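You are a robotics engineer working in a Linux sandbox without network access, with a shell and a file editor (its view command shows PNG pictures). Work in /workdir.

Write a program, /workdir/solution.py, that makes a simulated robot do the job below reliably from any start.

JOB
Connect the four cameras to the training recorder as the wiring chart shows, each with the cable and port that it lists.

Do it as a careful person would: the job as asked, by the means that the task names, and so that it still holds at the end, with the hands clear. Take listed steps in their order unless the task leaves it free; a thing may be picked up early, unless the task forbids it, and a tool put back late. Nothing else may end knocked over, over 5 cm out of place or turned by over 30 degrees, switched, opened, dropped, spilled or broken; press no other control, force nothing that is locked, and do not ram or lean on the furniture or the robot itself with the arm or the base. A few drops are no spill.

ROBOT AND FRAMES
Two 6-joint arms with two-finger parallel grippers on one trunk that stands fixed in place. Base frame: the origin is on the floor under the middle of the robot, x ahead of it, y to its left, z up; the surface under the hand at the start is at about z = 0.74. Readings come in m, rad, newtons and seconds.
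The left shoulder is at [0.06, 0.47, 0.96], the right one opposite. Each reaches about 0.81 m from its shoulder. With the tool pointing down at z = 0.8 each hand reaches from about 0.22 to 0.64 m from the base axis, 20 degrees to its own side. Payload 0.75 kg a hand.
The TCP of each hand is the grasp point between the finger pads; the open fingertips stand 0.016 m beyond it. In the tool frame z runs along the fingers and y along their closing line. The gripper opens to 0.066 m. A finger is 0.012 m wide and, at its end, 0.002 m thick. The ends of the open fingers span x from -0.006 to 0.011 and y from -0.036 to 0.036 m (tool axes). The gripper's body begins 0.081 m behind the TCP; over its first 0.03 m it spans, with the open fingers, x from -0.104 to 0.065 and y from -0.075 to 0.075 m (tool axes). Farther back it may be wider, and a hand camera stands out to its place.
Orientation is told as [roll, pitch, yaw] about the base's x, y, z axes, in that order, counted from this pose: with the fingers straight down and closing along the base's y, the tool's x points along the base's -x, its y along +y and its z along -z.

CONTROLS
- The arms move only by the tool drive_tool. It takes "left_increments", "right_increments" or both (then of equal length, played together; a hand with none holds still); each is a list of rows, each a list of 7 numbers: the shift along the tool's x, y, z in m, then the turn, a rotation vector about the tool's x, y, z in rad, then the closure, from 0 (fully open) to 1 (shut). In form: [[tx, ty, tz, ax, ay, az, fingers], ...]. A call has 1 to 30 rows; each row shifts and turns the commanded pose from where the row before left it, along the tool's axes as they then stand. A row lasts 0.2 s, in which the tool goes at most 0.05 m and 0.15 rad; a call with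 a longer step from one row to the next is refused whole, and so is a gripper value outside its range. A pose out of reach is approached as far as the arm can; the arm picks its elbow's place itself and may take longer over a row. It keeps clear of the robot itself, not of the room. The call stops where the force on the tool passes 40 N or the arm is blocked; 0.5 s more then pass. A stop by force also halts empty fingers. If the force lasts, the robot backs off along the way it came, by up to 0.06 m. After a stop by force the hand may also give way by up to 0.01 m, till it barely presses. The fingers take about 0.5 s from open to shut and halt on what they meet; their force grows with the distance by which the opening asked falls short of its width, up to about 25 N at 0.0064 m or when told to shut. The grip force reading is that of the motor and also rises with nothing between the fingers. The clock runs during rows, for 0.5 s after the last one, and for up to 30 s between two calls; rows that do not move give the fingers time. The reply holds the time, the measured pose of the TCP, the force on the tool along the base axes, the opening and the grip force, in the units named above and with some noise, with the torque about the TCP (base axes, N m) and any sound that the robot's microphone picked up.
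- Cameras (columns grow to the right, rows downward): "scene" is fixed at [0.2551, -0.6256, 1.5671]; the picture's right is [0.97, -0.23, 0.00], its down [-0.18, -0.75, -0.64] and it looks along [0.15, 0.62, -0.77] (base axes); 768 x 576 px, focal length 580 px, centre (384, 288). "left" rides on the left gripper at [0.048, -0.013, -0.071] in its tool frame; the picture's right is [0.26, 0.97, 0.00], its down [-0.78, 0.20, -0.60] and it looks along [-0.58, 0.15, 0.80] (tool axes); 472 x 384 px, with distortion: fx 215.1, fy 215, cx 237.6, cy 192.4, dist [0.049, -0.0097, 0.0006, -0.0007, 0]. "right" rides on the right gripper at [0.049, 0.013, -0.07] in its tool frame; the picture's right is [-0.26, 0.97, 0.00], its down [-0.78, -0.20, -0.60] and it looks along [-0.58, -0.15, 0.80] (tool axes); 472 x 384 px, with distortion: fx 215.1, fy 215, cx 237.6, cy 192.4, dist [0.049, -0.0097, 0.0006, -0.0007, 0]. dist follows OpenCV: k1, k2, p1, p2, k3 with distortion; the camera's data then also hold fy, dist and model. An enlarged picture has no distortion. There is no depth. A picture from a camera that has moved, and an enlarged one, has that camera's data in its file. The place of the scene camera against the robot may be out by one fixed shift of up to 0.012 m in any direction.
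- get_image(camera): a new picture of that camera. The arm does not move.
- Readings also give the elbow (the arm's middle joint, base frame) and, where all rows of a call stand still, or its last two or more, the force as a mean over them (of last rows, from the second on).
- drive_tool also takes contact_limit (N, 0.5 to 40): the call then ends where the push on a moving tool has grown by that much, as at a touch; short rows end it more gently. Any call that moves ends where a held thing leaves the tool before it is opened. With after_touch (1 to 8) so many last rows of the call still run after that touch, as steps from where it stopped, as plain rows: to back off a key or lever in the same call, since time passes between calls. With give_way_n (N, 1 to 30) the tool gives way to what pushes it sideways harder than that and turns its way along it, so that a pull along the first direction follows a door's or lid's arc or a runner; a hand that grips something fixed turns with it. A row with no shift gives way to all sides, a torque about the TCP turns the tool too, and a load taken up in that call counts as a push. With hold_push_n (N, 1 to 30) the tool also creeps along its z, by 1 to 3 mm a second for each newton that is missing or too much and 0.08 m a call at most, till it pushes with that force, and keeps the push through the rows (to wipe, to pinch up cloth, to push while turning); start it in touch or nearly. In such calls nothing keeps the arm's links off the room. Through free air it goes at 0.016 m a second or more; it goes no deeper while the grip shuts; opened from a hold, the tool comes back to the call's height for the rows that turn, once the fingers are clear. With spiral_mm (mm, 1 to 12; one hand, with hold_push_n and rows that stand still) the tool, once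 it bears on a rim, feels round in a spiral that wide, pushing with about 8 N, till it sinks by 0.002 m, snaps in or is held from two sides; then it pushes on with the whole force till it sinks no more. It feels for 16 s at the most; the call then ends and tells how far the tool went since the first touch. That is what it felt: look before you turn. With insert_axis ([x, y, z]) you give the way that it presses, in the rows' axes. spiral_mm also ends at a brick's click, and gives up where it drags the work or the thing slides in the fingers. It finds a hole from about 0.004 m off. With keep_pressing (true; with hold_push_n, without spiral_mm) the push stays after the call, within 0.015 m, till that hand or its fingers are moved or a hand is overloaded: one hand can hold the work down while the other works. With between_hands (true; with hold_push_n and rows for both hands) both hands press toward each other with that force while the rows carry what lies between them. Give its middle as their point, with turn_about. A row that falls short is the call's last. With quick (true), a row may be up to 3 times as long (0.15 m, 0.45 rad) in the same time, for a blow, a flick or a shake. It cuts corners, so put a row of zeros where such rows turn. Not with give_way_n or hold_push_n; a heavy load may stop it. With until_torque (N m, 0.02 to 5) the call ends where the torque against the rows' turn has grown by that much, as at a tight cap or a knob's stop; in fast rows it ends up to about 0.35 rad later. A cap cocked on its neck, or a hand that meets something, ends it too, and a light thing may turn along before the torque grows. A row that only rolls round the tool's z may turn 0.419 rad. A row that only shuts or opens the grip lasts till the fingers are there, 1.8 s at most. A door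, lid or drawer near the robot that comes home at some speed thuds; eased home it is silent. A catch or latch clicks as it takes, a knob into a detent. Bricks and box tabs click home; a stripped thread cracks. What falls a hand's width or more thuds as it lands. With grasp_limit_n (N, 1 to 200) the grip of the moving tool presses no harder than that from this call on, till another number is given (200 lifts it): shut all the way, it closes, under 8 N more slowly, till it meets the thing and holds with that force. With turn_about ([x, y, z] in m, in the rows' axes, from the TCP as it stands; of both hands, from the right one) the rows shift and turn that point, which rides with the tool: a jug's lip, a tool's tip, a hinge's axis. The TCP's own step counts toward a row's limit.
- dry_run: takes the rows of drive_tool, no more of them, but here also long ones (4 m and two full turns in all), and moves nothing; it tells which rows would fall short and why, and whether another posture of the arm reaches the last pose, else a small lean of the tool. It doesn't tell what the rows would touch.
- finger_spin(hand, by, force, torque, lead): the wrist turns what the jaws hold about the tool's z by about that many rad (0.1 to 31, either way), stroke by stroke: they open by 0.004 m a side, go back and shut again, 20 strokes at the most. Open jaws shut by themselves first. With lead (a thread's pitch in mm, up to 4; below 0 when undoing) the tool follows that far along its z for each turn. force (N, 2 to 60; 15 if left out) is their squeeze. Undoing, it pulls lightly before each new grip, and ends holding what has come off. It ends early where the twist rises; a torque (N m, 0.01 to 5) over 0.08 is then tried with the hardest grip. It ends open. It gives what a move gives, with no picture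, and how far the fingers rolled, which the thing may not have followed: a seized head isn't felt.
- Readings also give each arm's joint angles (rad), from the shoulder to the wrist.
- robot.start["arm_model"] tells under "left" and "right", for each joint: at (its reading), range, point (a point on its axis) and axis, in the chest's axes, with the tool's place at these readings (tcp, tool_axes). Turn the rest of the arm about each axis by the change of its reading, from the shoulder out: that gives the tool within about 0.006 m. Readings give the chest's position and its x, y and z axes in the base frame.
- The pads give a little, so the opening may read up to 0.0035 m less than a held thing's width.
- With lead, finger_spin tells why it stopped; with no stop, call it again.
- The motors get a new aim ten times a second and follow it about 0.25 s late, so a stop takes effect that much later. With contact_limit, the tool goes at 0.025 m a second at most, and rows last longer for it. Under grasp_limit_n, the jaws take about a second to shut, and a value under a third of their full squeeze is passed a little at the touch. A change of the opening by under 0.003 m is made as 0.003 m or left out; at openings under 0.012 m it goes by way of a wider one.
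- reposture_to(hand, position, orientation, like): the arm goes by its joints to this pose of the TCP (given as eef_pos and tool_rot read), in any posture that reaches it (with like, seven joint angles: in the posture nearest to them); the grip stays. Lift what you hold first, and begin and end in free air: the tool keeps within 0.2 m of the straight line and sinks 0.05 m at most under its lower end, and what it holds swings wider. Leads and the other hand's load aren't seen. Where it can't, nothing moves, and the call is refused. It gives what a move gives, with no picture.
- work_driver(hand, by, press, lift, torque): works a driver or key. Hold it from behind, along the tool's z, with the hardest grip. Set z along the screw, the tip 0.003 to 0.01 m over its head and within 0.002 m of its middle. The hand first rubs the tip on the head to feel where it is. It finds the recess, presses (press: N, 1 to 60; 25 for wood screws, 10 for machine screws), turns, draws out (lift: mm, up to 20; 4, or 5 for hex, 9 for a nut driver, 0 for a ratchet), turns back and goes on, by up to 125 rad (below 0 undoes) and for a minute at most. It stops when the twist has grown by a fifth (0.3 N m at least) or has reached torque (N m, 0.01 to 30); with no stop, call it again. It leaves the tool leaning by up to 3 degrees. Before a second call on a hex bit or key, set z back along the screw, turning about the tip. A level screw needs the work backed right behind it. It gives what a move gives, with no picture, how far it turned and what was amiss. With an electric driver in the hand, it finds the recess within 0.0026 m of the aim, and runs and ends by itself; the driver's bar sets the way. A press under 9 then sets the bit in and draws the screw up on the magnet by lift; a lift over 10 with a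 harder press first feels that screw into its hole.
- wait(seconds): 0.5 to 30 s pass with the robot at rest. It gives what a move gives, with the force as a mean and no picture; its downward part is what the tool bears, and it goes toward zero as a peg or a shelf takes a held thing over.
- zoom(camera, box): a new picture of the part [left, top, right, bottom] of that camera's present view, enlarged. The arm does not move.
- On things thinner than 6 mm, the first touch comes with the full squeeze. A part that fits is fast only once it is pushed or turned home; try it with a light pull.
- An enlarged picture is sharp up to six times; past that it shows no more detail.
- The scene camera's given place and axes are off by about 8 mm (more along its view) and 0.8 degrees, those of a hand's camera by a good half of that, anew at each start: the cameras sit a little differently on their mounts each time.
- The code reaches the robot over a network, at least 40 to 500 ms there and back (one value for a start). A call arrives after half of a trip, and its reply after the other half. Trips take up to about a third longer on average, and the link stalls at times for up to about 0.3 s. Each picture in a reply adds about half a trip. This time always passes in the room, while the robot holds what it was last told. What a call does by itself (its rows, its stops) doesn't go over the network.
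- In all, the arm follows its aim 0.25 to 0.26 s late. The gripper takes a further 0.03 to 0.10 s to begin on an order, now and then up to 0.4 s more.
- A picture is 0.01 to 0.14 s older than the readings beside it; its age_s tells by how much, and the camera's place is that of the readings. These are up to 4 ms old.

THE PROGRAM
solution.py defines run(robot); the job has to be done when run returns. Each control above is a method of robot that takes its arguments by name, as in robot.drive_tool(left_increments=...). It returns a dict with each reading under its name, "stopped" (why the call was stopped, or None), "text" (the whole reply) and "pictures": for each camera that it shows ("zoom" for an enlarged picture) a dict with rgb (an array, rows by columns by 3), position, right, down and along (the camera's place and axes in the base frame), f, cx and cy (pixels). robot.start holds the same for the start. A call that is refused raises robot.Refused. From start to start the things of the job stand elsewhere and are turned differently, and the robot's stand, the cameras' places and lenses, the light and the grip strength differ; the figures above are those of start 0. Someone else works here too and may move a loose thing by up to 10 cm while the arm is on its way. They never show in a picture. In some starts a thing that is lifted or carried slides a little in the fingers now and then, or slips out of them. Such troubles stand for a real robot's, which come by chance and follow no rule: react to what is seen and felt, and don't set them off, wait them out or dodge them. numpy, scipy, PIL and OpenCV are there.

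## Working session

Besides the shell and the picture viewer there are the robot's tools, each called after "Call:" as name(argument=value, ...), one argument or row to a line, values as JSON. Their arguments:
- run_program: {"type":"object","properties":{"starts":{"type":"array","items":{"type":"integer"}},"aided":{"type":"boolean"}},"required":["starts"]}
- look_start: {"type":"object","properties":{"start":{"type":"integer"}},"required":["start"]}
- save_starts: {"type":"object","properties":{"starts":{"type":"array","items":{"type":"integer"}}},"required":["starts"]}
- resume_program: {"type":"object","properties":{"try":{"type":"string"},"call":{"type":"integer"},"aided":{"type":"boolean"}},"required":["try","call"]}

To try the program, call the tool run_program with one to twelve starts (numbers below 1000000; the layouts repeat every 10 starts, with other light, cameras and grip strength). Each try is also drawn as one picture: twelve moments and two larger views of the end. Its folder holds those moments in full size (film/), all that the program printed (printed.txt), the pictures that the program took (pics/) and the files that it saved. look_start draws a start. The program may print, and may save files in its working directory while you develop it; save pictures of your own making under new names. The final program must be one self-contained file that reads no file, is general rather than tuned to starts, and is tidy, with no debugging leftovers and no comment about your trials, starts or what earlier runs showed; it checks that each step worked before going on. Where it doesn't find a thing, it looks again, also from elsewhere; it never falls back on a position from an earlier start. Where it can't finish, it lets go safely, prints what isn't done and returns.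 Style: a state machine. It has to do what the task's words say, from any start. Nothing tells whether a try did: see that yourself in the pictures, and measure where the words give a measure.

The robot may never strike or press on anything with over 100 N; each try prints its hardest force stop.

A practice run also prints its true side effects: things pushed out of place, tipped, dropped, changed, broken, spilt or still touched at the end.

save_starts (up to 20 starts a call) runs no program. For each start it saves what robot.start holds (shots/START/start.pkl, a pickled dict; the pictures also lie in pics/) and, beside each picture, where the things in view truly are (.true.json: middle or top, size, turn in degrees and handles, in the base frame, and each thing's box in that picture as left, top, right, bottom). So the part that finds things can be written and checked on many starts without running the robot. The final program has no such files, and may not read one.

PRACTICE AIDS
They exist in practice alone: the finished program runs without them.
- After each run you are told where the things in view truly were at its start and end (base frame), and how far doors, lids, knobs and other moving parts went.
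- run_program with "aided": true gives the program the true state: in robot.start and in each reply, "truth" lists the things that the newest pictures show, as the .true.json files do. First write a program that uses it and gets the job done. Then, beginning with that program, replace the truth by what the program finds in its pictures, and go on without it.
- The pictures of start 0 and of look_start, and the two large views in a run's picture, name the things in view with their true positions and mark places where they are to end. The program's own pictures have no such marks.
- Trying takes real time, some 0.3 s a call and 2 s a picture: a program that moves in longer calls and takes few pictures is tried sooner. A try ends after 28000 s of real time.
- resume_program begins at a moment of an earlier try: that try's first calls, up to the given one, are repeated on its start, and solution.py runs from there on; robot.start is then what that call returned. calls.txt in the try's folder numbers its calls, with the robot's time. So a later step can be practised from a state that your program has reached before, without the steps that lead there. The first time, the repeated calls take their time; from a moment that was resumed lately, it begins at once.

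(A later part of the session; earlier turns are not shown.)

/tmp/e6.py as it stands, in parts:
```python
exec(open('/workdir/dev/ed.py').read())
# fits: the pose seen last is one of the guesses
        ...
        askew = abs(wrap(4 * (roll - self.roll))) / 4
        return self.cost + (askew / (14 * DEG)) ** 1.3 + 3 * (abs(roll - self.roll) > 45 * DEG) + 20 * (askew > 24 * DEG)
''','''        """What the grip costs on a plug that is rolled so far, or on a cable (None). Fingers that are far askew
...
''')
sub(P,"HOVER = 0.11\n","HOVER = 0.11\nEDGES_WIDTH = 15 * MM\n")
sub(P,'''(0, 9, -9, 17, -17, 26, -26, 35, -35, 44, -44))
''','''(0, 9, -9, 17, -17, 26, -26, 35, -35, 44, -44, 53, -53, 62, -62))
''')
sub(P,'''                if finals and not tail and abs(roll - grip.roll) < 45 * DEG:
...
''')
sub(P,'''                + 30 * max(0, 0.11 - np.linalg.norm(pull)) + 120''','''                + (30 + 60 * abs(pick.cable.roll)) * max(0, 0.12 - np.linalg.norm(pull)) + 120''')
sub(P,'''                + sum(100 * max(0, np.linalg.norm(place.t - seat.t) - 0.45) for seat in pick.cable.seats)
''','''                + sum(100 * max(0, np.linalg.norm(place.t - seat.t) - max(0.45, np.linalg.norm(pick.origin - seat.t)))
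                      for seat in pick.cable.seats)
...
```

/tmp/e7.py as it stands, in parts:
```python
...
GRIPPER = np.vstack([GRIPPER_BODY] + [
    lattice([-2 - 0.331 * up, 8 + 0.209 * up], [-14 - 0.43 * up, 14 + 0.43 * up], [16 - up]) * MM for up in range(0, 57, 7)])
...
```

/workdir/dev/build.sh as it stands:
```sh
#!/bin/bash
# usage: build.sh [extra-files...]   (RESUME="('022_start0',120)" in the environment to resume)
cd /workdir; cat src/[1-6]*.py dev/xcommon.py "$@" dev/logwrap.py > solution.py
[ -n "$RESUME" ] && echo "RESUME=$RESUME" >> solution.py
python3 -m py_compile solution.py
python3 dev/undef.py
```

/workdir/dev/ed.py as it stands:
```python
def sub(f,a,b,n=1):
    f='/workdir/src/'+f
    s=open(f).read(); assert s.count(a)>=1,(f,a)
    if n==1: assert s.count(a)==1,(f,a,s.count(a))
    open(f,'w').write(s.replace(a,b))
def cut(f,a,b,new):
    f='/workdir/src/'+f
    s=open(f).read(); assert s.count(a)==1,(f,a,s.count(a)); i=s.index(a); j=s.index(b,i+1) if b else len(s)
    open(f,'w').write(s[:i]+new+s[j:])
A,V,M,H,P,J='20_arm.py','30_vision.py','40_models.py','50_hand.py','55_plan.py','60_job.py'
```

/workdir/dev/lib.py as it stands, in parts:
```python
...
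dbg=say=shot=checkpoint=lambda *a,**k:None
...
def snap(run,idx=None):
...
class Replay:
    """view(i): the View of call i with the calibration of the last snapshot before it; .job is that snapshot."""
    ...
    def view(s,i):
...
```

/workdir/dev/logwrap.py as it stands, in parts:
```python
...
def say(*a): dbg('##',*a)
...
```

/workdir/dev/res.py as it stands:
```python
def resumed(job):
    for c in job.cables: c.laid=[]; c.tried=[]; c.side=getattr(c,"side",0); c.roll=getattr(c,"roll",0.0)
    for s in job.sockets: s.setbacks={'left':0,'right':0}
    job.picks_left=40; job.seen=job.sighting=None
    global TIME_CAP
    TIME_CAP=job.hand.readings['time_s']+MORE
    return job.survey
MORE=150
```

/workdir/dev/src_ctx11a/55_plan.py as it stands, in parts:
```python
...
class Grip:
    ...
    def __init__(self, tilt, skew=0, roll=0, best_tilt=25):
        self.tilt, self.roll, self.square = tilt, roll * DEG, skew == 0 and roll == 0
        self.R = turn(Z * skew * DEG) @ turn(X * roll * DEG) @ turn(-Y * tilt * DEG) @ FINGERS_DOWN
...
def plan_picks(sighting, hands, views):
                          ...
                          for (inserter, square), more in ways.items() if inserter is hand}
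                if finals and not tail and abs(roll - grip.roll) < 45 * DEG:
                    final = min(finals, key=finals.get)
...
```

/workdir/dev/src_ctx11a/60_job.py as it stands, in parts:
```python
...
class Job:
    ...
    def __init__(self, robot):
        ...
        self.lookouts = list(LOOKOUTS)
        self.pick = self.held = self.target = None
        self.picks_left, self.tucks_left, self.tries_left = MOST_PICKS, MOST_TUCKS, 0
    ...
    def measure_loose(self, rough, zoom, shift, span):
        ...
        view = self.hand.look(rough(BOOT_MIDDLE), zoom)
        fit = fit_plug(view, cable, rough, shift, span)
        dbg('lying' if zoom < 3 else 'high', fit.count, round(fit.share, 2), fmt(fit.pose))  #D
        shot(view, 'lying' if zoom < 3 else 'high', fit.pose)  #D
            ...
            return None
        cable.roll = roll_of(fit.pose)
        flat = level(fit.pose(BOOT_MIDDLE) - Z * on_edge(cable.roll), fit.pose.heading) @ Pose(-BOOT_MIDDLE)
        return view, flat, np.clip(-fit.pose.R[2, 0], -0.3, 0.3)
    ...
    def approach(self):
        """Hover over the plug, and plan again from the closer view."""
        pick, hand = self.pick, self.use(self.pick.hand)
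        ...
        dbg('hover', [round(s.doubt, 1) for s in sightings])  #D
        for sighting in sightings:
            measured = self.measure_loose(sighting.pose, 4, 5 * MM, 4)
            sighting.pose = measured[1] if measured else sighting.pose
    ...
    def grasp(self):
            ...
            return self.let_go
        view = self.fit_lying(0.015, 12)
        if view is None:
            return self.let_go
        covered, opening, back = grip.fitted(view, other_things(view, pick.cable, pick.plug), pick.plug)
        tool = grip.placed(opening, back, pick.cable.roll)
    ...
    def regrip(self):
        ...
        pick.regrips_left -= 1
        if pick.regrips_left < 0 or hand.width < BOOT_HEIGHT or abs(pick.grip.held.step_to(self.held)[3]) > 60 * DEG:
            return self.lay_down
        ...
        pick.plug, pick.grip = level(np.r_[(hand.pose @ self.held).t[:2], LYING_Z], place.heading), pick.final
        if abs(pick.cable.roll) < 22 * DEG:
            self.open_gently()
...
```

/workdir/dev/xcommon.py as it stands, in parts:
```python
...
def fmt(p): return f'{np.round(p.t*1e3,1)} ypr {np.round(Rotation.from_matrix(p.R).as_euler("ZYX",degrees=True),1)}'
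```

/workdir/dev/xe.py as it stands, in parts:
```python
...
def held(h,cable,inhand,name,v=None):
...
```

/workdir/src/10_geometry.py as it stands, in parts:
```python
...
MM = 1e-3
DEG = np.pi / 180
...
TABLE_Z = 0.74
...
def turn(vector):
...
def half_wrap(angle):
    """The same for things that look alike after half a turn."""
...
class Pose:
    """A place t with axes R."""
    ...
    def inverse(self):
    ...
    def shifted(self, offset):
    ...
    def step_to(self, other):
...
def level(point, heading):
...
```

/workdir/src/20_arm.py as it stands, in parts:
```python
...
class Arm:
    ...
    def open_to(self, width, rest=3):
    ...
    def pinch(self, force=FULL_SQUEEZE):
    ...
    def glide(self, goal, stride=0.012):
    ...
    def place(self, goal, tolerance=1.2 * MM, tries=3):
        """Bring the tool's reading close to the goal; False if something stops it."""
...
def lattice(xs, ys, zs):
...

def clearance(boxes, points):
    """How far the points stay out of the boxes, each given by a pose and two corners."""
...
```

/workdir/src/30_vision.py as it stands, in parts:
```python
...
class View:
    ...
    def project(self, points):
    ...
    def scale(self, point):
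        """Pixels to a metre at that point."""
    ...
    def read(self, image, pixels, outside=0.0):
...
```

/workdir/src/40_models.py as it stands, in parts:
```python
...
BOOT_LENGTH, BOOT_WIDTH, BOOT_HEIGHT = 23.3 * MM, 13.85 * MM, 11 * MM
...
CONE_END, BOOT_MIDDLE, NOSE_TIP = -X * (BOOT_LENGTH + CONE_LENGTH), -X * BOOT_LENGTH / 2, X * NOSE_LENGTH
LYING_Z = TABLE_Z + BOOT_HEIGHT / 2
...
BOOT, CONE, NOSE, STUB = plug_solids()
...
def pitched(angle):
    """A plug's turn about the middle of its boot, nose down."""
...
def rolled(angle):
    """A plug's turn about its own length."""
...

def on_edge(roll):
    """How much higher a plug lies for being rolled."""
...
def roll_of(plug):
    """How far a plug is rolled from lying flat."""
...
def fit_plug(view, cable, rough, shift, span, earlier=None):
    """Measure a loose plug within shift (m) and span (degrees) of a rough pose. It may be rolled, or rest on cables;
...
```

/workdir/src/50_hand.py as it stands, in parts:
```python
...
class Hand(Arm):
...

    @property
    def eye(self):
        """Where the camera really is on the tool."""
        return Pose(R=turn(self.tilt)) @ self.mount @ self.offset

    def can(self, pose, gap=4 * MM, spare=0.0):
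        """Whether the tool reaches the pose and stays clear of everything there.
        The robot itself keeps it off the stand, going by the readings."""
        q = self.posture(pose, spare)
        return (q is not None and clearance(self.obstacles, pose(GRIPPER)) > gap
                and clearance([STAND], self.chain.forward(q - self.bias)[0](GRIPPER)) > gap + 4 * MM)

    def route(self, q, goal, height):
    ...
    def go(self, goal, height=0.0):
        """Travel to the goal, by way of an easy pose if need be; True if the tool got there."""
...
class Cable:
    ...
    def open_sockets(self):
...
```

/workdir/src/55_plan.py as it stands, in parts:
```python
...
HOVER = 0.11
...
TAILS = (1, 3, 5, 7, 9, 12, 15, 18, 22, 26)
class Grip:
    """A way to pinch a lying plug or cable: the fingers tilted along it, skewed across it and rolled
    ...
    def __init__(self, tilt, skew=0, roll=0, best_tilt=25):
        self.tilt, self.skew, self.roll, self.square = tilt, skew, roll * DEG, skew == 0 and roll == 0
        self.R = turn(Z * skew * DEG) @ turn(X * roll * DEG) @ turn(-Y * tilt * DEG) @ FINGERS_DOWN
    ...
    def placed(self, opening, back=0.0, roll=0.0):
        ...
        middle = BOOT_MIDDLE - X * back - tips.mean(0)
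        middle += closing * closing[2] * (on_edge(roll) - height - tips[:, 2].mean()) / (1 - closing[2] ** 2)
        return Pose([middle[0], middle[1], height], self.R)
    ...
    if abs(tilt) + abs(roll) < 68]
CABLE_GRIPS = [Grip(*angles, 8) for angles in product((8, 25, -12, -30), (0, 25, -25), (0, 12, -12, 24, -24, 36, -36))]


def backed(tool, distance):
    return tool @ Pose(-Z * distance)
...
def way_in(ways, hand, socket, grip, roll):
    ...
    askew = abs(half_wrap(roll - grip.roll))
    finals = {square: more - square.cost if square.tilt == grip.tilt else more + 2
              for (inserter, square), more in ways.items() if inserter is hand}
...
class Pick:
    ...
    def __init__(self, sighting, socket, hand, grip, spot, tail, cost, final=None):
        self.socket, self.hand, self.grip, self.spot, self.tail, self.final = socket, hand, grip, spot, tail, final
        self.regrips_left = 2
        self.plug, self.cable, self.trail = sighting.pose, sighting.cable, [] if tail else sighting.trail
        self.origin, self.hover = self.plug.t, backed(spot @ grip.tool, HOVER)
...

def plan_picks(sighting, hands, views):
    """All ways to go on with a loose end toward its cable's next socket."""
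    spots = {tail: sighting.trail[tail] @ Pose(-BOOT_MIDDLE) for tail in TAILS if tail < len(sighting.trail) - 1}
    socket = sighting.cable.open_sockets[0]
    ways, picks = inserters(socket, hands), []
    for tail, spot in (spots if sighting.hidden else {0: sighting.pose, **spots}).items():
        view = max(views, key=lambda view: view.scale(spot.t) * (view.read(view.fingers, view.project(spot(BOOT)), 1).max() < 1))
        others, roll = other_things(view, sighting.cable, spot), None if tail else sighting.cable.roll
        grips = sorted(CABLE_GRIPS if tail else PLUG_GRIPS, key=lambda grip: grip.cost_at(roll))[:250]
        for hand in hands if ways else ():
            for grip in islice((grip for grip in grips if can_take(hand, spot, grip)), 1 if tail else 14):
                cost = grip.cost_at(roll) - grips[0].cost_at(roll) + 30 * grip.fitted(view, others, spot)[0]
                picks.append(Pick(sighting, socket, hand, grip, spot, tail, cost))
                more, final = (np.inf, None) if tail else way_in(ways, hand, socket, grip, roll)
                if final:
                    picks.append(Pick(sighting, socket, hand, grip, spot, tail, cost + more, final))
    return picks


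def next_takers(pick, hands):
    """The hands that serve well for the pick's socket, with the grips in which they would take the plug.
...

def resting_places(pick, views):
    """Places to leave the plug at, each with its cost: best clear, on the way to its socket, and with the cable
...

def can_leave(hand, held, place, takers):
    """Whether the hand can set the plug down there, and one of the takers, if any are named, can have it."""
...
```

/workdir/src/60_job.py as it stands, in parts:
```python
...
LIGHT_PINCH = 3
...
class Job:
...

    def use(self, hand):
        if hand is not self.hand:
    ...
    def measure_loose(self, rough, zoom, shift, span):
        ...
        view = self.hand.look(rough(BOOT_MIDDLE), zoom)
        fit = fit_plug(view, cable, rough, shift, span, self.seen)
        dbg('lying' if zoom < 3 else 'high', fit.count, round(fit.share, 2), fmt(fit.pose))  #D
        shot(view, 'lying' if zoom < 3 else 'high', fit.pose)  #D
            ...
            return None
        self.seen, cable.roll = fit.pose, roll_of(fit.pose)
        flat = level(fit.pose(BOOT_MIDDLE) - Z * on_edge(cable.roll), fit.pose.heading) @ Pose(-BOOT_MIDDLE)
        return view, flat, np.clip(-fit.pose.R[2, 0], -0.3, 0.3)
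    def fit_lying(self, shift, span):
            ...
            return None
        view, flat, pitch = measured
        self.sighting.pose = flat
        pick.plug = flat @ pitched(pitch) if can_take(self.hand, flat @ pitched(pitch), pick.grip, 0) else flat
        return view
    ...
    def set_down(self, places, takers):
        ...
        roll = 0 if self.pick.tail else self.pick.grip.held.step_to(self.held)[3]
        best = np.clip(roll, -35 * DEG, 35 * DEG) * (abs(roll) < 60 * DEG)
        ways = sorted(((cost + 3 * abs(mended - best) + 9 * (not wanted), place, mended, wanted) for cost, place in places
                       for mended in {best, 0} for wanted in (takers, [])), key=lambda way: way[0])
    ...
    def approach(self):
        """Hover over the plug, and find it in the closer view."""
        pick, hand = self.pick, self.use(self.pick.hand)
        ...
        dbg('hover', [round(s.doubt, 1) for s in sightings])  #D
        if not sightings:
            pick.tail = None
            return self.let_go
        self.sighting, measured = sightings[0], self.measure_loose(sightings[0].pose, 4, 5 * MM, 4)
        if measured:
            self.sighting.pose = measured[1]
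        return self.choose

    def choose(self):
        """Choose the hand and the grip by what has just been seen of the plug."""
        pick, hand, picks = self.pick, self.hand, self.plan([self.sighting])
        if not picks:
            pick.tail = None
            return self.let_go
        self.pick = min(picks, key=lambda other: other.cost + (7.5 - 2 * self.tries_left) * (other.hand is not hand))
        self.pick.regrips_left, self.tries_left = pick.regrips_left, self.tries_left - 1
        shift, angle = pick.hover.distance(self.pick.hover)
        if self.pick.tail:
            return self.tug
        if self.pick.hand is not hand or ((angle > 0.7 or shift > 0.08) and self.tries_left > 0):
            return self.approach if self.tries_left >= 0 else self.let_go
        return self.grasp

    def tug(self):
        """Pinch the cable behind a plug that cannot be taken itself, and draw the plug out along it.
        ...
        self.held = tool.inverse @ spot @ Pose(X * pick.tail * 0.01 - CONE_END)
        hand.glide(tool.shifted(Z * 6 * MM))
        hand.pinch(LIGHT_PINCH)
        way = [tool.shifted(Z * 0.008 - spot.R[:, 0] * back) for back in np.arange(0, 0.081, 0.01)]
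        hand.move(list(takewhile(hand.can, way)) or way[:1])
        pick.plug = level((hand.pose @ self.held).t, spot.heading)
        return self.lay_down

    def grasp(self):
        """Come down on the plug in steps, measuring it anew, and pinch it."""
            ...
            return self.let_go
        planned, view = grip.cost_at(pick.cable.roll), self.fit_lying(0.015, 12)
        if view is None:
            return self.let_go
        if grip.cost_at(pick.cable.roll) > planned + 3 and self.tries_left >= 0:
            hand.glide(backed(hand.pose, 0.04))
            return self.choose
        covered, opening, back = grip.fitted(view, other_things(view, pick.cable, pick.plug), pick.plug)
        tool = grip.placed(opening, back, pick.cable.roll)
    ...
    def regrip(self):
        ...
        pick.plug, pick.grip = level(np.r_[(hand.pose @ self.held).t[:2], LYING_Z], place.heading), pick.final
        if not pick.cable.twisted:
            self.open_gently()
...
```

```bash
cd /workdir; cat > /tmp/t2.py <<'EOF'
exec(open('/workdir/dev/lib.py').read())
job=snap('045_start133',502); job.note_obstacles()
for h,g in ((job.hands[0],Grip(17,0,44)),(job.hands[1],Grip(17,0,-44))):
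    print(h.side)
    for x in (0.39,0.35,0.31,0.27):
        row=[]
        for y in (0.15,0.1,0.05,0,-0.05,-0.1,-0.15):
            hs=[a for a in range(-180,180,15) if can_take(h,level([x,y,LYING_Z],a*DEG),g,0.008)]
            row.append(f'{hs[0]}..{hs[-1]}({len(hs)})' if hs else '-')
        print('  ',x,row)
EOF
python3 /tmp/t2.py
```

```text
left
   0.39 ['-30..-15(2)', '-150..-15(3)', '-150..-30(2)', '-', '-105..-105(1)', '-105..-105(1)', '-135..-105(3)']
   0.35 ['-150..0(2)', '-165..-150(2)', '-165..-150(2)', '-150..-150(1)', '-', '-', '-150..-120(3)']
   0.31 ['-180..-150(3)', '-180..-150(3)', '-180..-165(2)', '-', '-150..-150(1)', '-', '-165..-150(2)']
   0.27 ['-180..165(4)', '-180..165(4)', '-180..165(5)', '-165..-165(1)', '-', '-', '-']
right
   0.39 ['105..150(4)', '105..105(1)', '105..105(1)', '-', '150..150(1)', '-', '15..15(1)']
   0.35 ['135..150(2)', '-', '-', '150..150(1)', '150..165(2)', '150..165(2)', '0..150(2)']
   0.31 ['150..165(2)', '-', '150..150(1)', '165..165(1)', '-180..165(2)', '-180..165(3)', '-180..165(3)']
   0.27 ['-', '-', '-', '-180..-180(1)', '-180..-135(3)', '-180..165(4)', '-180..165(4)']
```

```bash
cd /workdir; cp dev/src_ctx11a/*.py src/; python3 - <<'EOF'
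s=open('/tmp/e6.py').read()
open('/tmp/e6a.py','w').write(s[:s.index('# grips')])
EOF
python3 /tmp/e6a.py; python3 /tmp/e7.py; cat > /tmp/e9.py <<'EOF'
exec(open('/workdir/dev/ed.py').read())
sub(A,'''def clearance(boxes, points):''','''def gripper_boxes(tool):
    """A shut gripper at that pose, as an obstacle for the other one."""
    return [(tool, np.array(low) * MM, np.array(high) * MM) for low, high in (
        ((-30, -75, -110), (30, 75, -75)), ((-105, -30, -130), (65, 30, -68)), ((-42, -42, -300), (42, 42, -110)),
        ((-22, -30, -75), (20, 30, -20)), ((-12, -18, -20), (16, 18, 16)))]


def clearance(boxes, points):''')
sub(H,'''    @property
    def seats(self):''','''    @property
    def twisted(self):
        """Whether its loose plug would roll over when let go."""
        return abs(self.roll) > 22 * DEG

    @property
    def on_edge(self):
        """Whether it would roll too far for fingers to reach its sides on the bench."""
        return abs(self.roll) > 64 * DEG

    @property
    def seats(self):''')
sub(M,"def on_edge(roll):","def rise_for(roll):")
sub(P,"(on_edge(roll) -","(rise_for(roll) -")
sub(J,"Z * on_edge(cable.roll)","Z * rise_for(cable.roll)")
sub(P,'''(0, 9, -9, 17, -17, 26, -26, 35, -35, 44, -44))
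''','''(0, 9, -9, 17, -17, 26, -26, 35, -35, 44, -44, 53, -53, 62, -62))
''')
sub(P,"+ 3 * (abs(roll - self.roll) > 45 * DEG) +","+ 3 * (abs(half_wrap(roll - self.roll)) > 45 * DEG) +")
sub(P,'''                + 30 * max(0, 0.11 - np.linalg.norm(pull)) + 120''','''                + (30 + 60 * abs(pick.cable.roll)) * max(0, 0.12 - np.linalg.norm(pull)) + 120''')
sub(P,'''                + sum(100 * max(0, np.linalg.norm(place.t - seat.t) - 0.45) for seat in pick.cable.seats)
                + sum(40''','''                + overreach(pick, place) + sum(40''')
sub(P,'''def resting_places(pick, views):''','''def overreach(pick, place):
    """The cost of taking the plug so far from its cable's seated end that it might pull on that."""
    return sum(100 * max(0, np.linalg.norm(place.t - seat.t) - max(0.45, np.linalg.norm(pick.origin - seat.t)))
               for seat in pick.cable.seats)


def resting_places(pick, views):''')
sub(P,'''def can_leave(hand''','''def handovers(pick, hanging, taker):
    """The ways to pass on a plug that hangs so from the fingers, each hand leaning to its own side: the plug's pose,
    the giver's and the taker's grip, first those near the place where it lay."""
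    def cost(plug):
        return 20 * np.linalg.norm(plug.t - pick.origin) + overreach(pick, plug) + abs(plug.heading) / 0.4 + abs(plug.t[1]) * 10

    ways = inserters(pick.socket, [taker])
    plugs = [level([x, y, HANDOVER_Z], heading * DEG) @ rolled(-taker.sign * lean * DEG) for x, y, heading, lean
             in product(np.arange(0.33, 0.46, 0.03), np.arange(-0.16, 0.17, 0.04), range(-45, 46, 15), (45, 35, 55, 25))]
    for plug, flip in product(sorted(plugs, key=cost), (0, np.pi)):
        tool = plug @ rolled(flip) @ hanging.inverse
        if tool.R[2, 2] < -0.35 and pick.hand.can(tool, 0.012, 4 * MM) and clearance(taker.obstacles, plug(NOSE)) > 0.03:
            for grip in sorted(ways, key=ways.get):
                if (clearance(gripper_boxes(tool), (plug @ grip.tool)(GRIPPER)) > 0.022 and all(
                        can_take(taker, plug @ Pose(R=turn(Z * sway)), grip, 8 * MM) for sway in (-10 * DEG, 10 * DEG))):
                    yield plug, tool, grip


def can_leave(hand''')
sub(P,"HOVER = 0.11\n","HOVER = 0.11\nHANDOVER_Z = TABLE_Z + 0.07\n")
sub(P,"        self.regrips_left = 2\n","        self.sighting, self.regrips_left = sighting, 2\n")
EOF
python3 /tmp/e9.py; cat > /tmp/t1.py <<'EOF'
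exec(open('/workdir/dev/lib.py').read())
import time
R=Replay('047_start133'); v=R.view(508); job=R.job; job.note_obstacles()
cable=[c for c in job.cables if c.name=='red'][0]
s=loose_plugs([v],cable,job.devices)[0]
for gi in (0,1):
  giver,taker=job.hands[gi],job.hands[1-gi]
  for tail in (5,7,9):
    for tilt in (8,25,-12):
        g=Grip(tilt,0,0,8); row=[]
        pick=Pick(s,cable.open_sockets[0],giver,g,s.pose,tail,0)
        for roll in (66,78,90,-78,-66):
            t=time.time()
            hanging=g.tool.inverse@Pose(BOOT_MIDDLE)@Pose(X*tail*0.01-CONE_END)@rolled(roll*DEG)
            w=next(handovers(pick,hanging,taker),None)
            row.append('-' if w is None else f'{w[0].t[0]:.2f},{w[0].t[1]:.2f} h{w[0].heading/DEG:.0f} r{roll_of(w[0])/DEG:.0f} t{w[2].tilt}')
        print(giver.side,tail,tilt,row,round(time.time()-t,1))
EOF
python3 /tmp/t1.py
```

```text
Traceback (most recent call last):
  File "/tmp/t1.py", line 15, in <module>
    w=next(handovers(pick,hanging,taker),None)
  File "src", line 1372, in handovers
AttributeError: 'tuple' object has no attribute 'tool'
```

```bash
cd /workdir; sed -i 's/            for grip in sorted(ways, key=ways.get):/            for _, grip in sorted(ways, key=ways.get):/' src/55_plan.py; python3 /tmp/t1.py
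```

```text
left 5 8 ['-', '-', '-', '0.36,-0.08 h0 r55 t8', '0.42,0.00 h-15 r45 t8'] 0.1
left 5 25 ['-', '0.39,-0.12 h0 r35 t8', '0.36,-0.08 h-30 r35 t8', '0.36,-0.08 h-30 r35 t8', '-'] 0.2
left 5 -12 ['-', '-', '-', '-', '0.33,-0.12 h0 r45 t8'] 0.0
left 7 8 ['-', '0.39,-0.08 h0 r35 t8', '0.36,-0.08 h-15 r35 t8', '0.36,-0.08 h-15 r35 t8', '0.42,0.00 h-15 r45 t8'] 0.1
left 7 25 ['-', '0.39,-0.12 h0 r35 t17', '0.36,-0.08 h-30 r25 t21', '0.36,-0.08 h-30 r35 t8', '-'] 0.2
left 7 -12 ['-', '-', '-', '0.33,-0.12 h0 r45 t8', '0.33,-0.12 h0 r45 t8'] 0.1
left 9 8 ['-', '0.39,-0.08 h0 r35 t17', '0.36,-0.08 h-15 r35 t8', '0.36,-0.08 h-15 r35 t8', '0.42,0.00 h-15 r45 t8'] 0.1
left 9 25 ['-', '0.42,-0.12 h0 r35 t17', '0.36,-0.04 h-30 r25 t21', '0.36,-0.08 h-30 r35 t8', '-'] 0.2
left 9 -12 ['-', '-', '-', '0.36,-0.08 h0 r45 t8', '0.36,-0.08 h0 r45 t8'] 0.1
right 5 8 ['0.36,-0.12 h0 r-45 t17', '-', '-', '-', '-'] 0.8
right 5 25 ['-', '0.36,-0.12 h15 r-35 t21', '0.36,-0.12 h15 r-25 t21', '-', '-'] 0.7
right 5 -12 ['-', '-', '-', '-', '-'] 0.8
right 7 8 ['0.39,-0.12 h0 r-45 t17', '0.39,-0.12 h0 r-35 t21', '-', '-', '-'] 0.8
right 7 25 ['-', '0.39,-0.12 h15 r-35 t21', '0.36,-0.08 h30 r-35 t21', '0.36,-0.08 h30 r-35 t17', '-'] 0.6
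right 7 -12 ['0.36,-0.12 h0 r-45 t17', '0.36,-0.08 h0 r-35 t21', '-', '-', '-'] 0.8
right 9 8 ['0.39,-0.12 h0 r-45 t17', '0.39,-0.12 h0 r-35 t21', '0.39,-0.12 h0 r-25 t21', '0.39,-0.12 h0 r-45 t17', '-'] 0.7
right 9 25 ['-', '0.36,-0.08 h30 r-35 t21', '0.36,-0.08 h30 r-35 t21', '0.42,-0.12 h-15 r-55 t17', '-'] 0.6
right 9 -12 ['0.36,-0.12 h0 r-45 t17', '-', '-', '-', '-'] 0.8
```

```bash
cd /workdir; python3 - <<'EOF'
exec(open('/workdir/dev/ed.py').read())
cut(P,'''    def cost(plug):
        return 20 * np''','''def can_leave''','''    def cost(plug):
        return (20 * np.linalg.norm((plug.t - pick.origin) * [1, 1, 2]) + overreach(pick, plug) + abs(plug.heading) / 0.5
                + 3 * abs(plug.R[2, 0]))

    ways = inserters(pick.socket, [taker])
    plugs = [level(place, heading * DEG) @ pitched(pitch * DEG) @ rolled(-taker.sign * lean * DEG)
             for place in lattice(np.arange(0.32, 0.45, 0.04), np.arange(-0.16, 0.17, 0.04), TABLE_Z + np.array([0.07, 0.11]))
             for heading, pitch, lean in lattice(range(-45, 46, 15), (0, 15, 30), (45, 35, 55, 25))]
    for plug, flip in product(sorted(plugs, key=cost), (0, np.pi)):
        tool = plug @ rolled(flip) @ hanging.inverse
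        if tool.R[2, 2] < -0.3 and pick.hand.can(tool, 0.012, 4 * MM) and clearance(taker.obstacles, plug(NOSE)) > 0.03:
            for _, grip in sorted(ways, key=ways.get):
                if (clearance(gripper_boxes(tool), (plug @ grip.tool)(GRIPPER)) > 0.022 and all(
                        can_take(taker, plug @ Pose(R=turn(Z * sway)), grip, 8 * MM) for sway in (-10 * DEG, 10 * DEG))):
                    yield plug, tool, grip


''')
sub(P,"HANDOVER_Z = TABLE_Z + 0.07\n","")
EOF
sed -i "s/f'{w\[0\].t\[0\]:.2f},{w\[0\].t\[1\]:.2f} h/f'{w[0].t[0]:.2f},{w[0].t[1]:.2f},{w[0].t[2]:.2f} p{-np.arcsin(w[0].R[2,0])\/DEG:.0f} h/" /tmp/t1.py; python3 /tmp/t1.py
```

```text
left 5 8 ['-', '-', '-', '0.36,-0.12,0.81 p-0 h0 r55 t8', '0.36,-0.12,0.81 p15 h0 r55 t17'] 0.3
left 5 25 ['-', '0.40,-0.12,0.81 p-0 h-15 r35 t8', '0.36,-0.12,0.81 p15 h0 r45 t21', '0.36,-0.12,0.81 p15 h0 r55 t17', '0.36,-0.12,0.80 p30 h0 r55 t25'] 0.3
left 5 -12 ['-', '-', '-', '-', '0.32,-0.12,0.81 p-0 h0 r45 t8'] 0.3
left 7 8 ['-', '0.36,-0.12,0.81 p-0 h-15 r35 t8', '0.36,-0.12,0.81 p-0 h-15 r35 t8', '0.36,-0.12,0.81 p-0 h-15 r35 t8', '0.36,-0.12,0.81 p15 h-15 r45 t8'] 0.3
left 7 25 ['-', '0.40,-0.12,0.81 p-0 h0 r35 t17', '0.40,-0.16,0.81 p-0 h0 r55 t17', '0.36,-0.12,0.80 p30 h0 r45 t21', '0.36,-0.12,0.80 p30 h0 r55 t25'] 0.3
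left 7 -12 ['-', '-', '-', '0.36,-0.12,0.81 p-0 h0 r45 t8', '0.36,-0.12,0.81 p-0 h0 r45 t8'] 0.3
left 9 8 ['-', '0.40,-0.12,0.81 p-0 h0 r35 t17', '0.36,-0.12,0.81 p-0 h-15 r35 t8', '0.36,-0.08,0.81 p-0 h-15 r35 t8', '0.36,-0.12,0.81 p15 h-15 r45 t8'] 0.3
left 9 25 ['-', '0.32,-0.12,0.80 p30 h0 r55 t17', '0.36,-0.12,0.80 p30 h0 r45 t21', '0.36,-0.12,0.80 p30 h0 r55 t25', '0.36,-0.12,0.80 p30 h-15 r45 t21'] 0.3
left 9 -12 ['-', '-', '-', '0.36,-0.12,0.81 p-0 h0 r45 t8', '0.36,-0.12,0.81 p-0 h0 r45 t8'] 0.3
right 5 8 ['0.36,-0.12,0.81 p-0 h0 r-45 t17', '-', '-', '-', '-'] 4.7
right 5 25 ['0.36,-0.12,0.81 p-0 h15 r-45 t17', '0.36,-0.12,0.81 p-0 h15 r-35 t21', '0.36,-0.12,0.81 p-0 h15 r-25 t21', '-', '-'] 4.6
right 5 -12 ['-', '-', '-', '-', '-'] 4.4
right 7 8 ['0.40,-0.12,0.81 p-0 h0 r-45 t17', '0.40,-0.12,0.81 p-0 h0 r-35 t21', '-', '-', '-'] 4.9
right 7 25 ['0.40,-0.12,0.81 p-0 h15 r-45 t21', '0.40,-0.12,0.81 p-0 h15 r-35 t21', '0.40,-0.12,0.81 p15 h0 r-55 t21', '0.40,-0.12,0.81 p-0 h-15 r-55 t17', '-'] 4.6
right 7 -12 ['0.36,-0.12,0.81 p-0 h0 r-45 t17', '0.36,-0.12,0.81 p-0 h0 r-45 t17', '-', '-', '-'] 4.5
right 9 8 ['0.40,-0.12,0.81 p-0 h0 r-45 t17', '0.40,-0.12,0.81 p-0 h0 r-35 t21', '0.40,-0.12,0.81 p-0 h0 r-25 t21', '0.40,-0.12,0.81 p-0 h0 r-45 t17', '-'] 4.2
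right 9 25 ['0.40,-0.12,0.81 p-0 h15 r-45 t21', '0.40,-0.12,0.81 p-0 h15 r-35 t25', '0.40,-0.12,0.81 p15 h0 r-55 t21', '0.40,-0.12,0.81 p15 h0 r-45 t17', '-'] 3.5
right 9 -12 ['0.36,-0.12,0.81 p-0 h0 r-45 t17', '-', '-', '-', '-'] 4.9
```

```bash
cd /workdir; cat > /tmp/e10.py <<'EOF'
exec(open('/workdir/dev/ed.py').read())
cut(P,"def plan_picks(","                finals = {square",'''def plan_picks(sighting, hands, views):
    """All ways to go on with a loose end toward its cable's next socket. A plug on its edge is best taken
    well back along its cable, by a hand that can pass it to the other."""
    def grip_cost(grip):
        return grip.cost_at(roll) + passing * (abs(grip.tilt - 25) / 6 + abs(tail - 9) / 1.5 if tail else 12 * (abs(grip.roll) < 40 * DEG))

    spots = {tail: sighting.trail[tail] @ Pose(-BOOT_MIDDLE) for tail in TAILS if tail < len(sighting.trail) - 1}
    socket, passing = sighting.cable.open_sockets[0], sighting.cable.on_edge and not sighting.hidden
    ways, picks = inserters(socket, hands), []
    for tail, spot in (spots if sighting.hidden else {0: sighting.pose, **spots}).items():
        view = max(views, key=lambda view: view.scale(spot.t) * (view.read(view.fingers, view.project(spot(BOOT)), 1).max() < 1))
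        others, roll = other_things(view, sighting.cable, spot), None if tail else sighting.cable.roll
        grips = sorted(CABLE_GRIPS if tail else PLUG_GRIPS, key=grip_cost)[:250]
        for hand in hands if ways else ():
            for grip in islice((grip for grip in grips if can_take(hand, spot, grip)), 1 if tail else 14):
                cost = grip_cost(grip) + 30 * grip.fitted(view, others, spot)[0]
                if tail and passing:
                    cost += 2 * (hand.sign * sighting.cable.roll > 0) + 6 * all(inserter is hand for inserter, _ in ways) - 2
                picks.append(Pick(sighting, socket, hand, grip, spot, tail, cost))
''')
sub(P,"if finals and not tail and abs(roll - grip.roll) < 45 * DEG:","if finals and not tail and abs(half_wrap(roll - grip.roll)) < 45 * DEG:")
# job
sub(J,"fit = fit_plug(view, cable, rough, shift, span)\n","fit = fit_plug(view, cable, rough, shift, span, self.seen)\n")
sub(J,"        cable.roll = roll_of(fit.pose)\n","        self.seen, cable.roll = fit.pose, roll_of(fit.pose)\n")
sub(J,"self.pick = self.held = self.target = None","self.pick = self.seen = self.held = self.target = None")
sub(J,'''        view, flat, pitch = measured
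''','''        view, flat, pitch = measured
        pick.sighting.pose = flat
''')
sub(J,"        best = np.clip(roll, -35 * DEG, 35 * DEG)\n","        best = np.clip(roll, -35 * DEG, 35 * DEG) * (abs(roll) < 60 * DEG)\n")
cut(J,'''        for sighting in sightings:
            measured = self.measure_loose''','''    def tug(self):''','''        if not sightings:
            pick.tail = None
            return self.let_go
        pick.sighting, measured = sightings[0], self.measure_loose(sightings[0].pose, 4, 5 * MM, 4)
        if measured:
            pick.sighting.pose = measured[1]
        return self.choose

    def choose(self):
        """Choose the hand and the grip by what has just been seen of the plug."""
        pick, hand, picks = self.pick, self.hand, self.plan([self.pick.sighting])
        if not picks:
            pick.tail = None
            return self.let_go
        self.pick = min(picks, key=lambda other: other.cost + (7.5 - 2 * self.tries_left) * (other.hand is not hand))
        self.pick.regrips_left, self.tries_left = pick.regrips_left, self.tries_left - 1
        shift, angle = pick.hover.distance(self.pick.hover)
        if self.pick.tail:
            return self.tug
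        if self.pick.hand is not hand or ((angle > 0.7 or shift > 0.08) and self.tries_left > 0):
            return self.approach if self.tries_left >= 0 else self.let_go
        return self.grasp

''')
sub(J,'''        """Hover over the plug, and plan again from the closer view."""''','''        """Hover over the plug, and find it in the closer view."""''')
sub(J,'''        view = self.fit_lying(0.015, 12)
        if view is None:
            return self.let_go
''','''        planned, view = grip.cost_at(pick.cable.roll), self.fit_lying(0.015, 12)
        if view is None:
            return self.let_go
        if self.tries_left >= 0 and (grip.cost_at(pick.cable.roll) > planned + 3 or pick.cable.on_edge and abs(grip.roll) < 40 * DEG):
            hand.glide(backed(hand.pose, 0.04))
            return self.choose
''')
sub(J,"if pick.regrips_left < 0 or hand.width < BOOT_HEIGHT or abs(pick.grip.held.step_to(self.held)[3]) > 60 * DEG:","if pick.regrips_left < 0 or hand.width < BOOT_HEIGHT or (hand.width > BOOT_WIDTH + MM and pick.cable.twisted):")
sub(J,"if abs(pick.cable.roll) < 22 * DEG:","if not pick.cable.twisted:")
sub(J,'''        hand.glide(tool.shifted(Z * 6 * MM))
        hand.pinch(LIGHT_PINCH)
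''','''        hand.glide(tool.shifted(Z * 6 * MM))
        if pick.cable.on_edge and not pick.sighting.hidden and pick.tail < 13:
            return self.hold_out
        hand.pinch(LIGHT_PINCH)
''')
sub(J,'''    def grasp(self):''','''    def hold_out(self):
        """Hold the cable up aslant, so that the other hand gets at the sides of its plug."""
        pick, giver, hanging = self.pick, self.hand, self.held @ rolled(self.pick.cable.roll)
        way = next(handovers(pick, hanging, self.other), None)
        pick.cable.roll = np.clip(pick.cable.roll, -45 * DEG, 45 * DEG)
        if way is None or not giver.go(way[1], CARRY_Z):
            return self.lay_down
        self.seen, _, pick.final = way
        say('hold out', fmt(self.seen), pick.final.name)  #D
        return self.take_over

    def take_over(self):
        """The other hand closes in on the hanging plug in steps, measuring it anew, and pinches it."""
        pick, giver, taker, grip = self.pick, self.hand, self.other, self.pick.final
        self.hand, plug, lean = taker, self.seen, roll_of(self.seen)
        taker.obstacles = taker.obstacles + gripper_boxes(giver.pose)
        taker.open_to(0.05, 0)
        reached = taker.go(backed(plug @ grip.tool, HOVER))
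        for zoom, shift, span, distance in ((2.2, 0.04, 28, 0.045), (2.8, 0.015, 12, 0.022), (2.8, 6 * MM, 4, 0)):
            if reached and self.measure_loose(plug, zoom, shift, span):
                askew = np.clip(half_wrap(roll_of(self.seen) - lean), -12 * DEG, 12 * DEG)
                plug = self.seen @ rolled(lean + askew - np.arctan2(*self.seen.R[2, 1:]))
                taker.open_to(0.03 + distance / 3, 0)
                tool = backed(plug @ grip.tool, distance)
                reached = taker.can(tool) and taker.place(tool, 1.5 * MM + distance, 2)
            else:
                reached = False
        if reached:
            taker.pinch()
        dbg('taken', reached, taker.width)  #D
        if reached and taker.width > 7 * MM:
            pick.hand, pick.grip, pick.tail, self.held = taker, grip, 0, grip.held
            pick.plug = level(np.r_[plug.t[:2], LYING_Z], plug.heading)
        else:
            self.hand = giver
        self.other.obstacles = self.other.obstacles + gripper_boxes(self.hand.pose)
        self.other.open_to(0.03)
        self.other.glide(backed(self.other.pose, 0.09), 0.02)
        self.park(self.other)
        self.note_obstacles()
        return self.lay_down if pick.tail else self.lift

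    def grasp(self):''')
sub(J,'''    def use(self, hand):''','''    @property
    def other(self):
        return self.hands[self.hand is self.hands[0]]

    def use(self, hand):''')
EOF
python3 /tmp/e10.py; sed -i 's/job.seen=job.sighting=None/job.seen=None/' dev/res.py; RESUME="[('045_start133',502)]" dev/build.sh dev/res.py; cat > /tmp/t1.py <<'EOF'
exec(open('/workdir/dev/lib.py').read())
import time
R=Replay('047_start133'); v=R.view(508); job=R.job; v0=R.view(504) if R.log[504-1-R.base][0]=='zoom' else R.view(505)
job=R.job
cable=[c for c in job.cables if c.name=='red'][0]
s=loose_plugs([v0,v],cable,job.devices)[0]; print(len(s.trail))
for roll in (87,75,-75,66,60,-60,30,0):
    cable.roll=roll*DEG; t=time.time()
    ps=sorted(plan_picks(s,job.hands,[v0,v]),key=lambda p:p.cost)
    print(roll,round(time.time()-t,1),[(p.hand.side[0],p.grip.name,p.tail,p.final and p.final.tilt,round(float(p.cost),1)) for p in ps[:5]])
EOF
python3 /tmp/t1.py
```

```text
21
87 0.2 [('r', (8, 0, 0), 7, None, 144.0), ('l', (25, 0, 0), 7, None, 144.5), ('r', (8, 0, 0), 3, None, 145.0), ('l', (25, 0, 0), 3, None, 145.6), ('r', (8, 0, 0), 1, None, 145.7)]
75 0.2 [('r', (8, 0, 0), 7, None, 144.0), ('l', (25, 0, 0), 7, None, 144.5), ('r', (8, 0, 0), 3, None, 145.0), ('l', (25, 0, 0), 3, None, 145.6), ('r', (8, 0, 0), 1, None, 145.7)]
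-75 0.2 [('l', (25, 0, 0), 7, None, 142.5), ('l', (25, 0, 0), 3, None, 143.6), ('l', (25, 0, 0), 1, None, 144.2), ('l', (25, 0, 0), 5, None, 145.1), ('l', (25, 0, 0), 9, None, 145.6)]
66 0.2 [('l', (17, -42, 44), 0, 40, 143.2), ('l', (17, -42, 44), 0, None, 143.5), ('l', (8, -42, 44), 0, 40, 143.9), ('l', (21, -54, 44), 0, 21, 144.0), ('r', (8, 0, 0), 7, None, 144.0)]
60 0.2 [('r', (8, 0, 0), 1, None, 139.5), ('r', (8, 0, 0), 3, None, 140.2), ('r', (25, 0, -9), 0, None, 140.3), ('r', (21, 0, -17), 0, None, 140.3), ('r', (17, 0, -26), 0, None, 140.5)]
-60 0.2 [('r', (8, 0, 0), 1, None, 139.5), ('l', (25, 0, 26), 0, None, 139.8), ('l', (25, 0, 17), 0, None, 140.0), ('l', (21, 0, 26), 0, None, 140.2), ('r', (8, 0, 0), 3, None, 140.2)]
30 0.2 [('l', (32, 0, 26), 0, 32, 135.0), ('r', (32, 15, 9), 0, 32, 135.1), ('l', (32, 0, 17), 0, 32, 135.1), ('r', (25, -15, 26), 0, 25, 135.3), ('l', (32, 0, 9), 0, 32, 135.5)]
0 0.2 [('r', (25, 0, 0), 0, 25, 132.9), ('l', (40, 0, 0), 0, 40, 132.9), ('r', (32, 15, 0), 0, 32, 133.0), ('r', (25, 15, 0), 0, 25, 133.7), ('l', (40, 15, 0), 0, 40, 133.7)]
```

```bash
cd /workdir; cat > /tmp/e11.py <<'EOF'
exec(open('/workdir/dev/ed.py').read())
cut(P,"def plan_picks(","                finals = {square",'''def plan_picks(sighting, hands, views):
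    """All ways to go on with a loose end toward its cable's next socket. A plug on its edge is best taken
    well back along its cable, by a hand that can pass it to the other."""
    spots = {tail: sighting.trail[tail] @ Pose(-BOOT_MIDDLE) for tail in TAILS if tail < len(sighting.trail) - 1}
    socket, on_edge = sighting.cable.open_sockets[0], sighting.cable.on_edge and not sighting.hidden
    ways, picks = inserters(socket, hands), []
    for tail, spot in (spots if sighting.hidden else {0: sighting.pose, **spots}).items():
        view = max(views, key=lambda view: view.scale(spot.t) * (view.read(view.fingers, view.project(spot(BOOT)), 1).max() < 1))
        others, roll = other_things(view, sighting.cable, spot), None if tail else sighting.cable.roll
        grips = sorted(CABLE_GRIPS if tail else PLUG_GRIPS, key=lambda grip: grip.cost_at(roll))[:250]
        passing = on_edge and 5 <= tail <= 12
        for hand, other in (hands, hands[::-1]) if ways else ():
            for grip in islice((grip for grip in grips if can_take(hand, spot, grip)), 3 if passing else 1 if tail else 14):
                cost = grip.cost_at(roll) + 30 * grip.fitted(view, others, spot)[0]
                picks.append(Pick(sighting, socket, hand, grip, spot, tail, cost + 6 * on_edge))
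                if passing and not grip.skew:
                    picks[-1].handover = handover(picks[-1], other)
                    picks[-1].cost -= 11 * bool(picks[-1].handover)
''')
sub(P,"self.tilt, self.roll, self.square = tilt, roll * DEG, skew == 0 and roll == 0","self.tilt, self.skew, self.roll, self.square = tilt, skew, roll * DEG, skew == 0 and roll == 0")
sub(P,"self.sighting, self.regrips_left = sighting, 2\n","self.sighting, self.handover, self.regrips_left = sighting, None, 2\n")
cut(P,"def handovers(","def can_leave",'''def handover(pick, taker):
    """A way to pass on the plug of a pinched cable in the air, near where it lay, with each hand leaning to its own side:
    the plug's pose, the giver's and the taker's grip. None if there is none."""
    def cost(plug):
        return (20 * np.linalg.norm((plug.t - pick.origin) * [1, 1, 2]) + overreach(pick, plug) + abs(plug.heading) / 0.5
                + 3 * abs(plug.R[2, 0]))

    giver = rolled(-pick.cable.roll + np.pi * (pick.cable.roll * taker.sign > 0)) @ Pose(
        CONE_END - BOOT_MIDDLE - X * pick.tail * 0.01) @ pick.grip.tool
    ways = inserters(pick.socket, [taker])
    grips = [grip for _, grip in sorted(ways, key=ways.get) if clearance(gripper_boxes(giver), grip.tool(GRIPPER)) > 0.022]
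    for plug in sorted(HANDOVERS[taker.sign], key=cost) if grips else ():
        if ((plug @ giver).R[2, 2] < -0.3 and pick.hand.can(plug @ giver, 0.012, 4 * MM)
                and clearance(taker.obstacles, plug(NOSE)) > 0.03):
            for grip in grips:
                if all(can_take(taker, plug @ Pose(R=turn(Z * sway)), grip, 8 * MM) for sway in (-10 * DEG, 10 * DEG)):
                    return plug, plug @ giver, grip
    return None


''')
sub(P,"def backed(tool, distance):",'''HANDOVERS = {sign: [level(place, heading * DEG) @ pitched(pitch * DEG) @ rolled(-sign * lean * DEG)
                    for place in lattice(np.arange(0.32, 0.45, 0.04), np.arange(-0.16, 0.17, 0.04), [TABLE_Z + 0.07])
                    for heading, pitch, lean in lattice(range(-30, 31, 15), (0, 15, 30), (45, 35, 55, 25))] for sign in (1, -1)}


def backed(tool, distance):''')
sub(P,"(0, 12, -12, 24, -24, 36, -36))]\n\n\nHANDOVERS","(0, 12, -12, 24, -24, 36, -36))]\nHANDOVERS")
sub(J,"        if pick.cable.on_edge and not pick.sighting.hidden and pick.tail < 13:\n","        pick.cable.roll = np.clip(pick.cable.roll, -60 * DEG, 60 * DEG)\n        if pick.handover:\n")
cut(J,"    def hold_out(self):","        taker.obstacles = taker.obstacles +",'''    def hold_out(self):
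        """Hold the cable up aslant, so that the other hand gets at the sides of its plug."""
        self.seen, tool, self.pick.final = self.pick.handover
        say('hold out', fmt(self.seen), self.pick.final.name)  #D
        return self.take_over if self.hand.go(tool, CARRY_Z) else self.lay_down

    def take_over(self):
        """The other hand closes in on the hanging plug in steps, measuring it anew, and pinches it."""
        pick, giver, taker, grip = self.pick, self.hand, self.other, self.pick.final
        self.hand, plug, lean = taker, self.seen, roll_of(self.seen)
''')
EOF
python3 /tmp/e11.py; RESUME="[('045_start133',502)]" dev/build.sh dev/res.py; sed -i "s/p.final and p.final.tilt,/p.final and p.final.tilt,p.handover and p.handover[2].tilt,/" /tmp/t1.py; echo "    if ps[0].handover: print('      ',fmt(ps[0].handover[0]),'giver',ps[0].handover[1].t*1e3,ps[0].handover[1].R[:,2]*100)" >> /tmp/t1.py; python3 /tmp/t1.py
```

```text
21
87 1.1 [('l', (8, 0, 0), 7, None, 8, 136.9), ('r', (8, 0, 0), 7, None, 17, 136.9), ('l', (8, 0, 12), 7, None, 8, 137.3), ('l', (25, 0, 0), 7, None, 17, 138.2), ('l', (25, 0, 0), 5, None, 21, 139.4)]
       [ 360. -120.  810.] ypr [-15.   0.  35.] giver [263.5 -83.8 817.8] [ -6.8 -79.  -61. ]
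75 1.1 [('l', (8, 0, 0), 7, None, 8, 136.9), ('r', (8, 0, 0), 7, None, 17, 136.9), ('l', (25, 0, 0), 7, None, 8, 138.2), ('r', (-12, 0, 0), 7, None, 17, 138.5), ('l', (25, 0, 0), 5, None, 8, 139.4)]
       [ 400. -120.  810.] ypr [ 0.  0. 25.] giver [ 297.4 -110.3  818.1] [ 13.9 -75.9 -63.7]
-75 1.1 [('l', (8, 0, 0), 7, None, 8, 136.9), ('l', (8, 0, 12), 7, None, 8, 137.3), ('l', (25, 0, 0), 7, None, 25, 138.2), ('l', (8, 0, 12), 5, None, 8, 138.6), ('l', (25, 0, 0), 5, None, 17, 139.4)]
       [ 360. -120.  810.] ypr [-15.   0.  35.] giver [264.  -82.  814.3] [-10.6 -93.5 -33.9]
66 0.8 [('r', (8, 0, 0), 7, None, 17, 136.9), ('r', (8, 0, 0), 5, None, 17, 138.0), ('r', (-12, 0, 0), 7, None, 17, 138.5), ('r', (8, 0, 0), 9, None, 17, 141.1), ('r', (8, 0, 12), 9, None, 21, 141.8)]
       [ 400. -120.  810.] ypr [  0.   0. -45.] giver [ 297.4 -131.8  814.5] [ 13.9  92.4 -35.5]
60 0.2 [('r', (8, 0, 0), 1, None, None, 139.5), ('r', (8, 0, 0), 3, None, None, 140.2), ('r', (25, 0, -9), 0, None, None, 140.3), ('r', (21, 0, -17), 0, None, None, 140.3), ('r', (17, 0, -26), 0, None, None, 140.5)]
-60 0.2 [('r', (8, 0, 0), 1, None, None, 139.5), ('l', (25, 0, 26), 0, None, None, 139.8), ('l', (25, 0, 17), 0, None, None, 140.0), ('l', (21, 0, 26), 0, None, None, 140.2), ('r', (8, 0, 0), 3, None, None, 140.2)]
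30 0.2 [('l', (32, 0, 26), 0, 32, None, 135.0), ('r', (32, 15, 9), 0, 32, None, 135.1), ('l', (32, 0, 17), 0, 32, None, 135.1), ('r', (25, -15, 26), 0, 25, None, 135.3), ('l', (32, 0, 9), 0, 32, None, 135.5)]
0 0.2 [('r', (25, 0, 0), 0, 25, None, 132.9), ('l', (40, 0, 0), 0, 40, None, 132.9), ('r', (32, 15, 0), 0, 32, None, 133.0), ('r', (25, 15, 0), 0, 25, None, 133.7), ('l', (40, 15, 0), 0, 40, None, 133.7)]
```

```bash
cd /workdir; python3 - <<'EOF'
exec(open('/workdir/dev/ed.py').read())
cut(P,"    for plug in sorted(HANDOVERS[taker.sign], key=cost) if grips","def can_leave",'''    plugs = [plug for plug in HANDOVERS[taker.sign] if grips and (plug @ giver).R[2, 2] < -0.3
             and pick.hand.can(plug @ giver, 0.012, 4 * MM) and clearance(taker.obstacles, plug(NOSE)) > 0.03]
    return next(((plug, plug @ giver, grip) for grip, plug in product(grips, sorted(plugs, key=cost)) if all(
        can_take(taker, plug @ Pose(R=turn(Z * sway)), grip, 8 * MM) for sway in (-10 * DEG, 10 * DEG))), None)


''')
sub(P,"                    picks[-1].cost -= 11 * bool(picks[-1].handover)\n","                    picks[-1].cost -= 11 - picks[-1].handover[2].cost if picks[-1].handover else 0\n")
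EOF
RESUME="[('045_start133',502)]" dev/build.sh dev/res.py; python3 /tmp/t1.py | head -9
```

```text
21
87 13.7 [('r', (8, 0, 0), 7, None, 17, 137.5), ('l', (8, 0, 0), 7, None, 8, 138.3), ('l', (25, 0, 0), 7, None, 21, 138.5), ('l', (8, 0, 12), 7, None, 8, 138.7), ('l', (25, 0, 0), 5, None, 21, 139.8)]
       [ 400. -120.  810.] ypr [  0.   0. -25.] giver [ 297.4 -131.7  814.7] [ 13.9  91.8 -37.1]
75 10.6 [('r', (8, 0, 0), 7, None, 25, 136.9), ('l', (8, 0, 0), 7, None, 8, 138.3), ('r', (-12, 0, 0), 7, None, 21, 138.8), ('l', (25, 0, 0), 7, None, 8, 139.6), ('l', (25, 0, 0), 5, None, 8, 140.9)]
       [ 400. -120.  810.] ypr [  0.   0. -35.] giver [ 297.4 -131.9  814.3] [ 13.9  93.1 -33.9]
-75 9.7 [('l', (8, 0, 0), 7, None, 25, 136.9), ('l', (8, 0, 12), 7, None, 21, 137.6), ('l', (25, 0, 0), 7, None, 25, 138.2), ('l', (25, 0, 0), 5, None, 25, 139.4), ('l', (8, 0, 12), 5, None, 8, 140.0)]
       [ 399.6 -120.   807. ] ypr [ 0. 15. 45.] giver [ 302.2 -109.   839.6] [  0.6 -85.8 -51.4]
66 3.8 [('r', (8, 0, 0), 7, None, 25, 136.9), ('r', (-12, 0, 0), 7, None, 25, 138.5), ('r', (8, 0, 0), 5, None, 17, 138.7), ('r', (8, 0, 0), 9, None, 25, 141.1), ('r', (8, 0, 12), 9, None, 32, 142.3)]
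       [ 359.6 -120.   807. ] ypr [  0.  15. -45.] giver [ 261.7 -131.8  837.9] [  4.3  92.4 -37.9]
```

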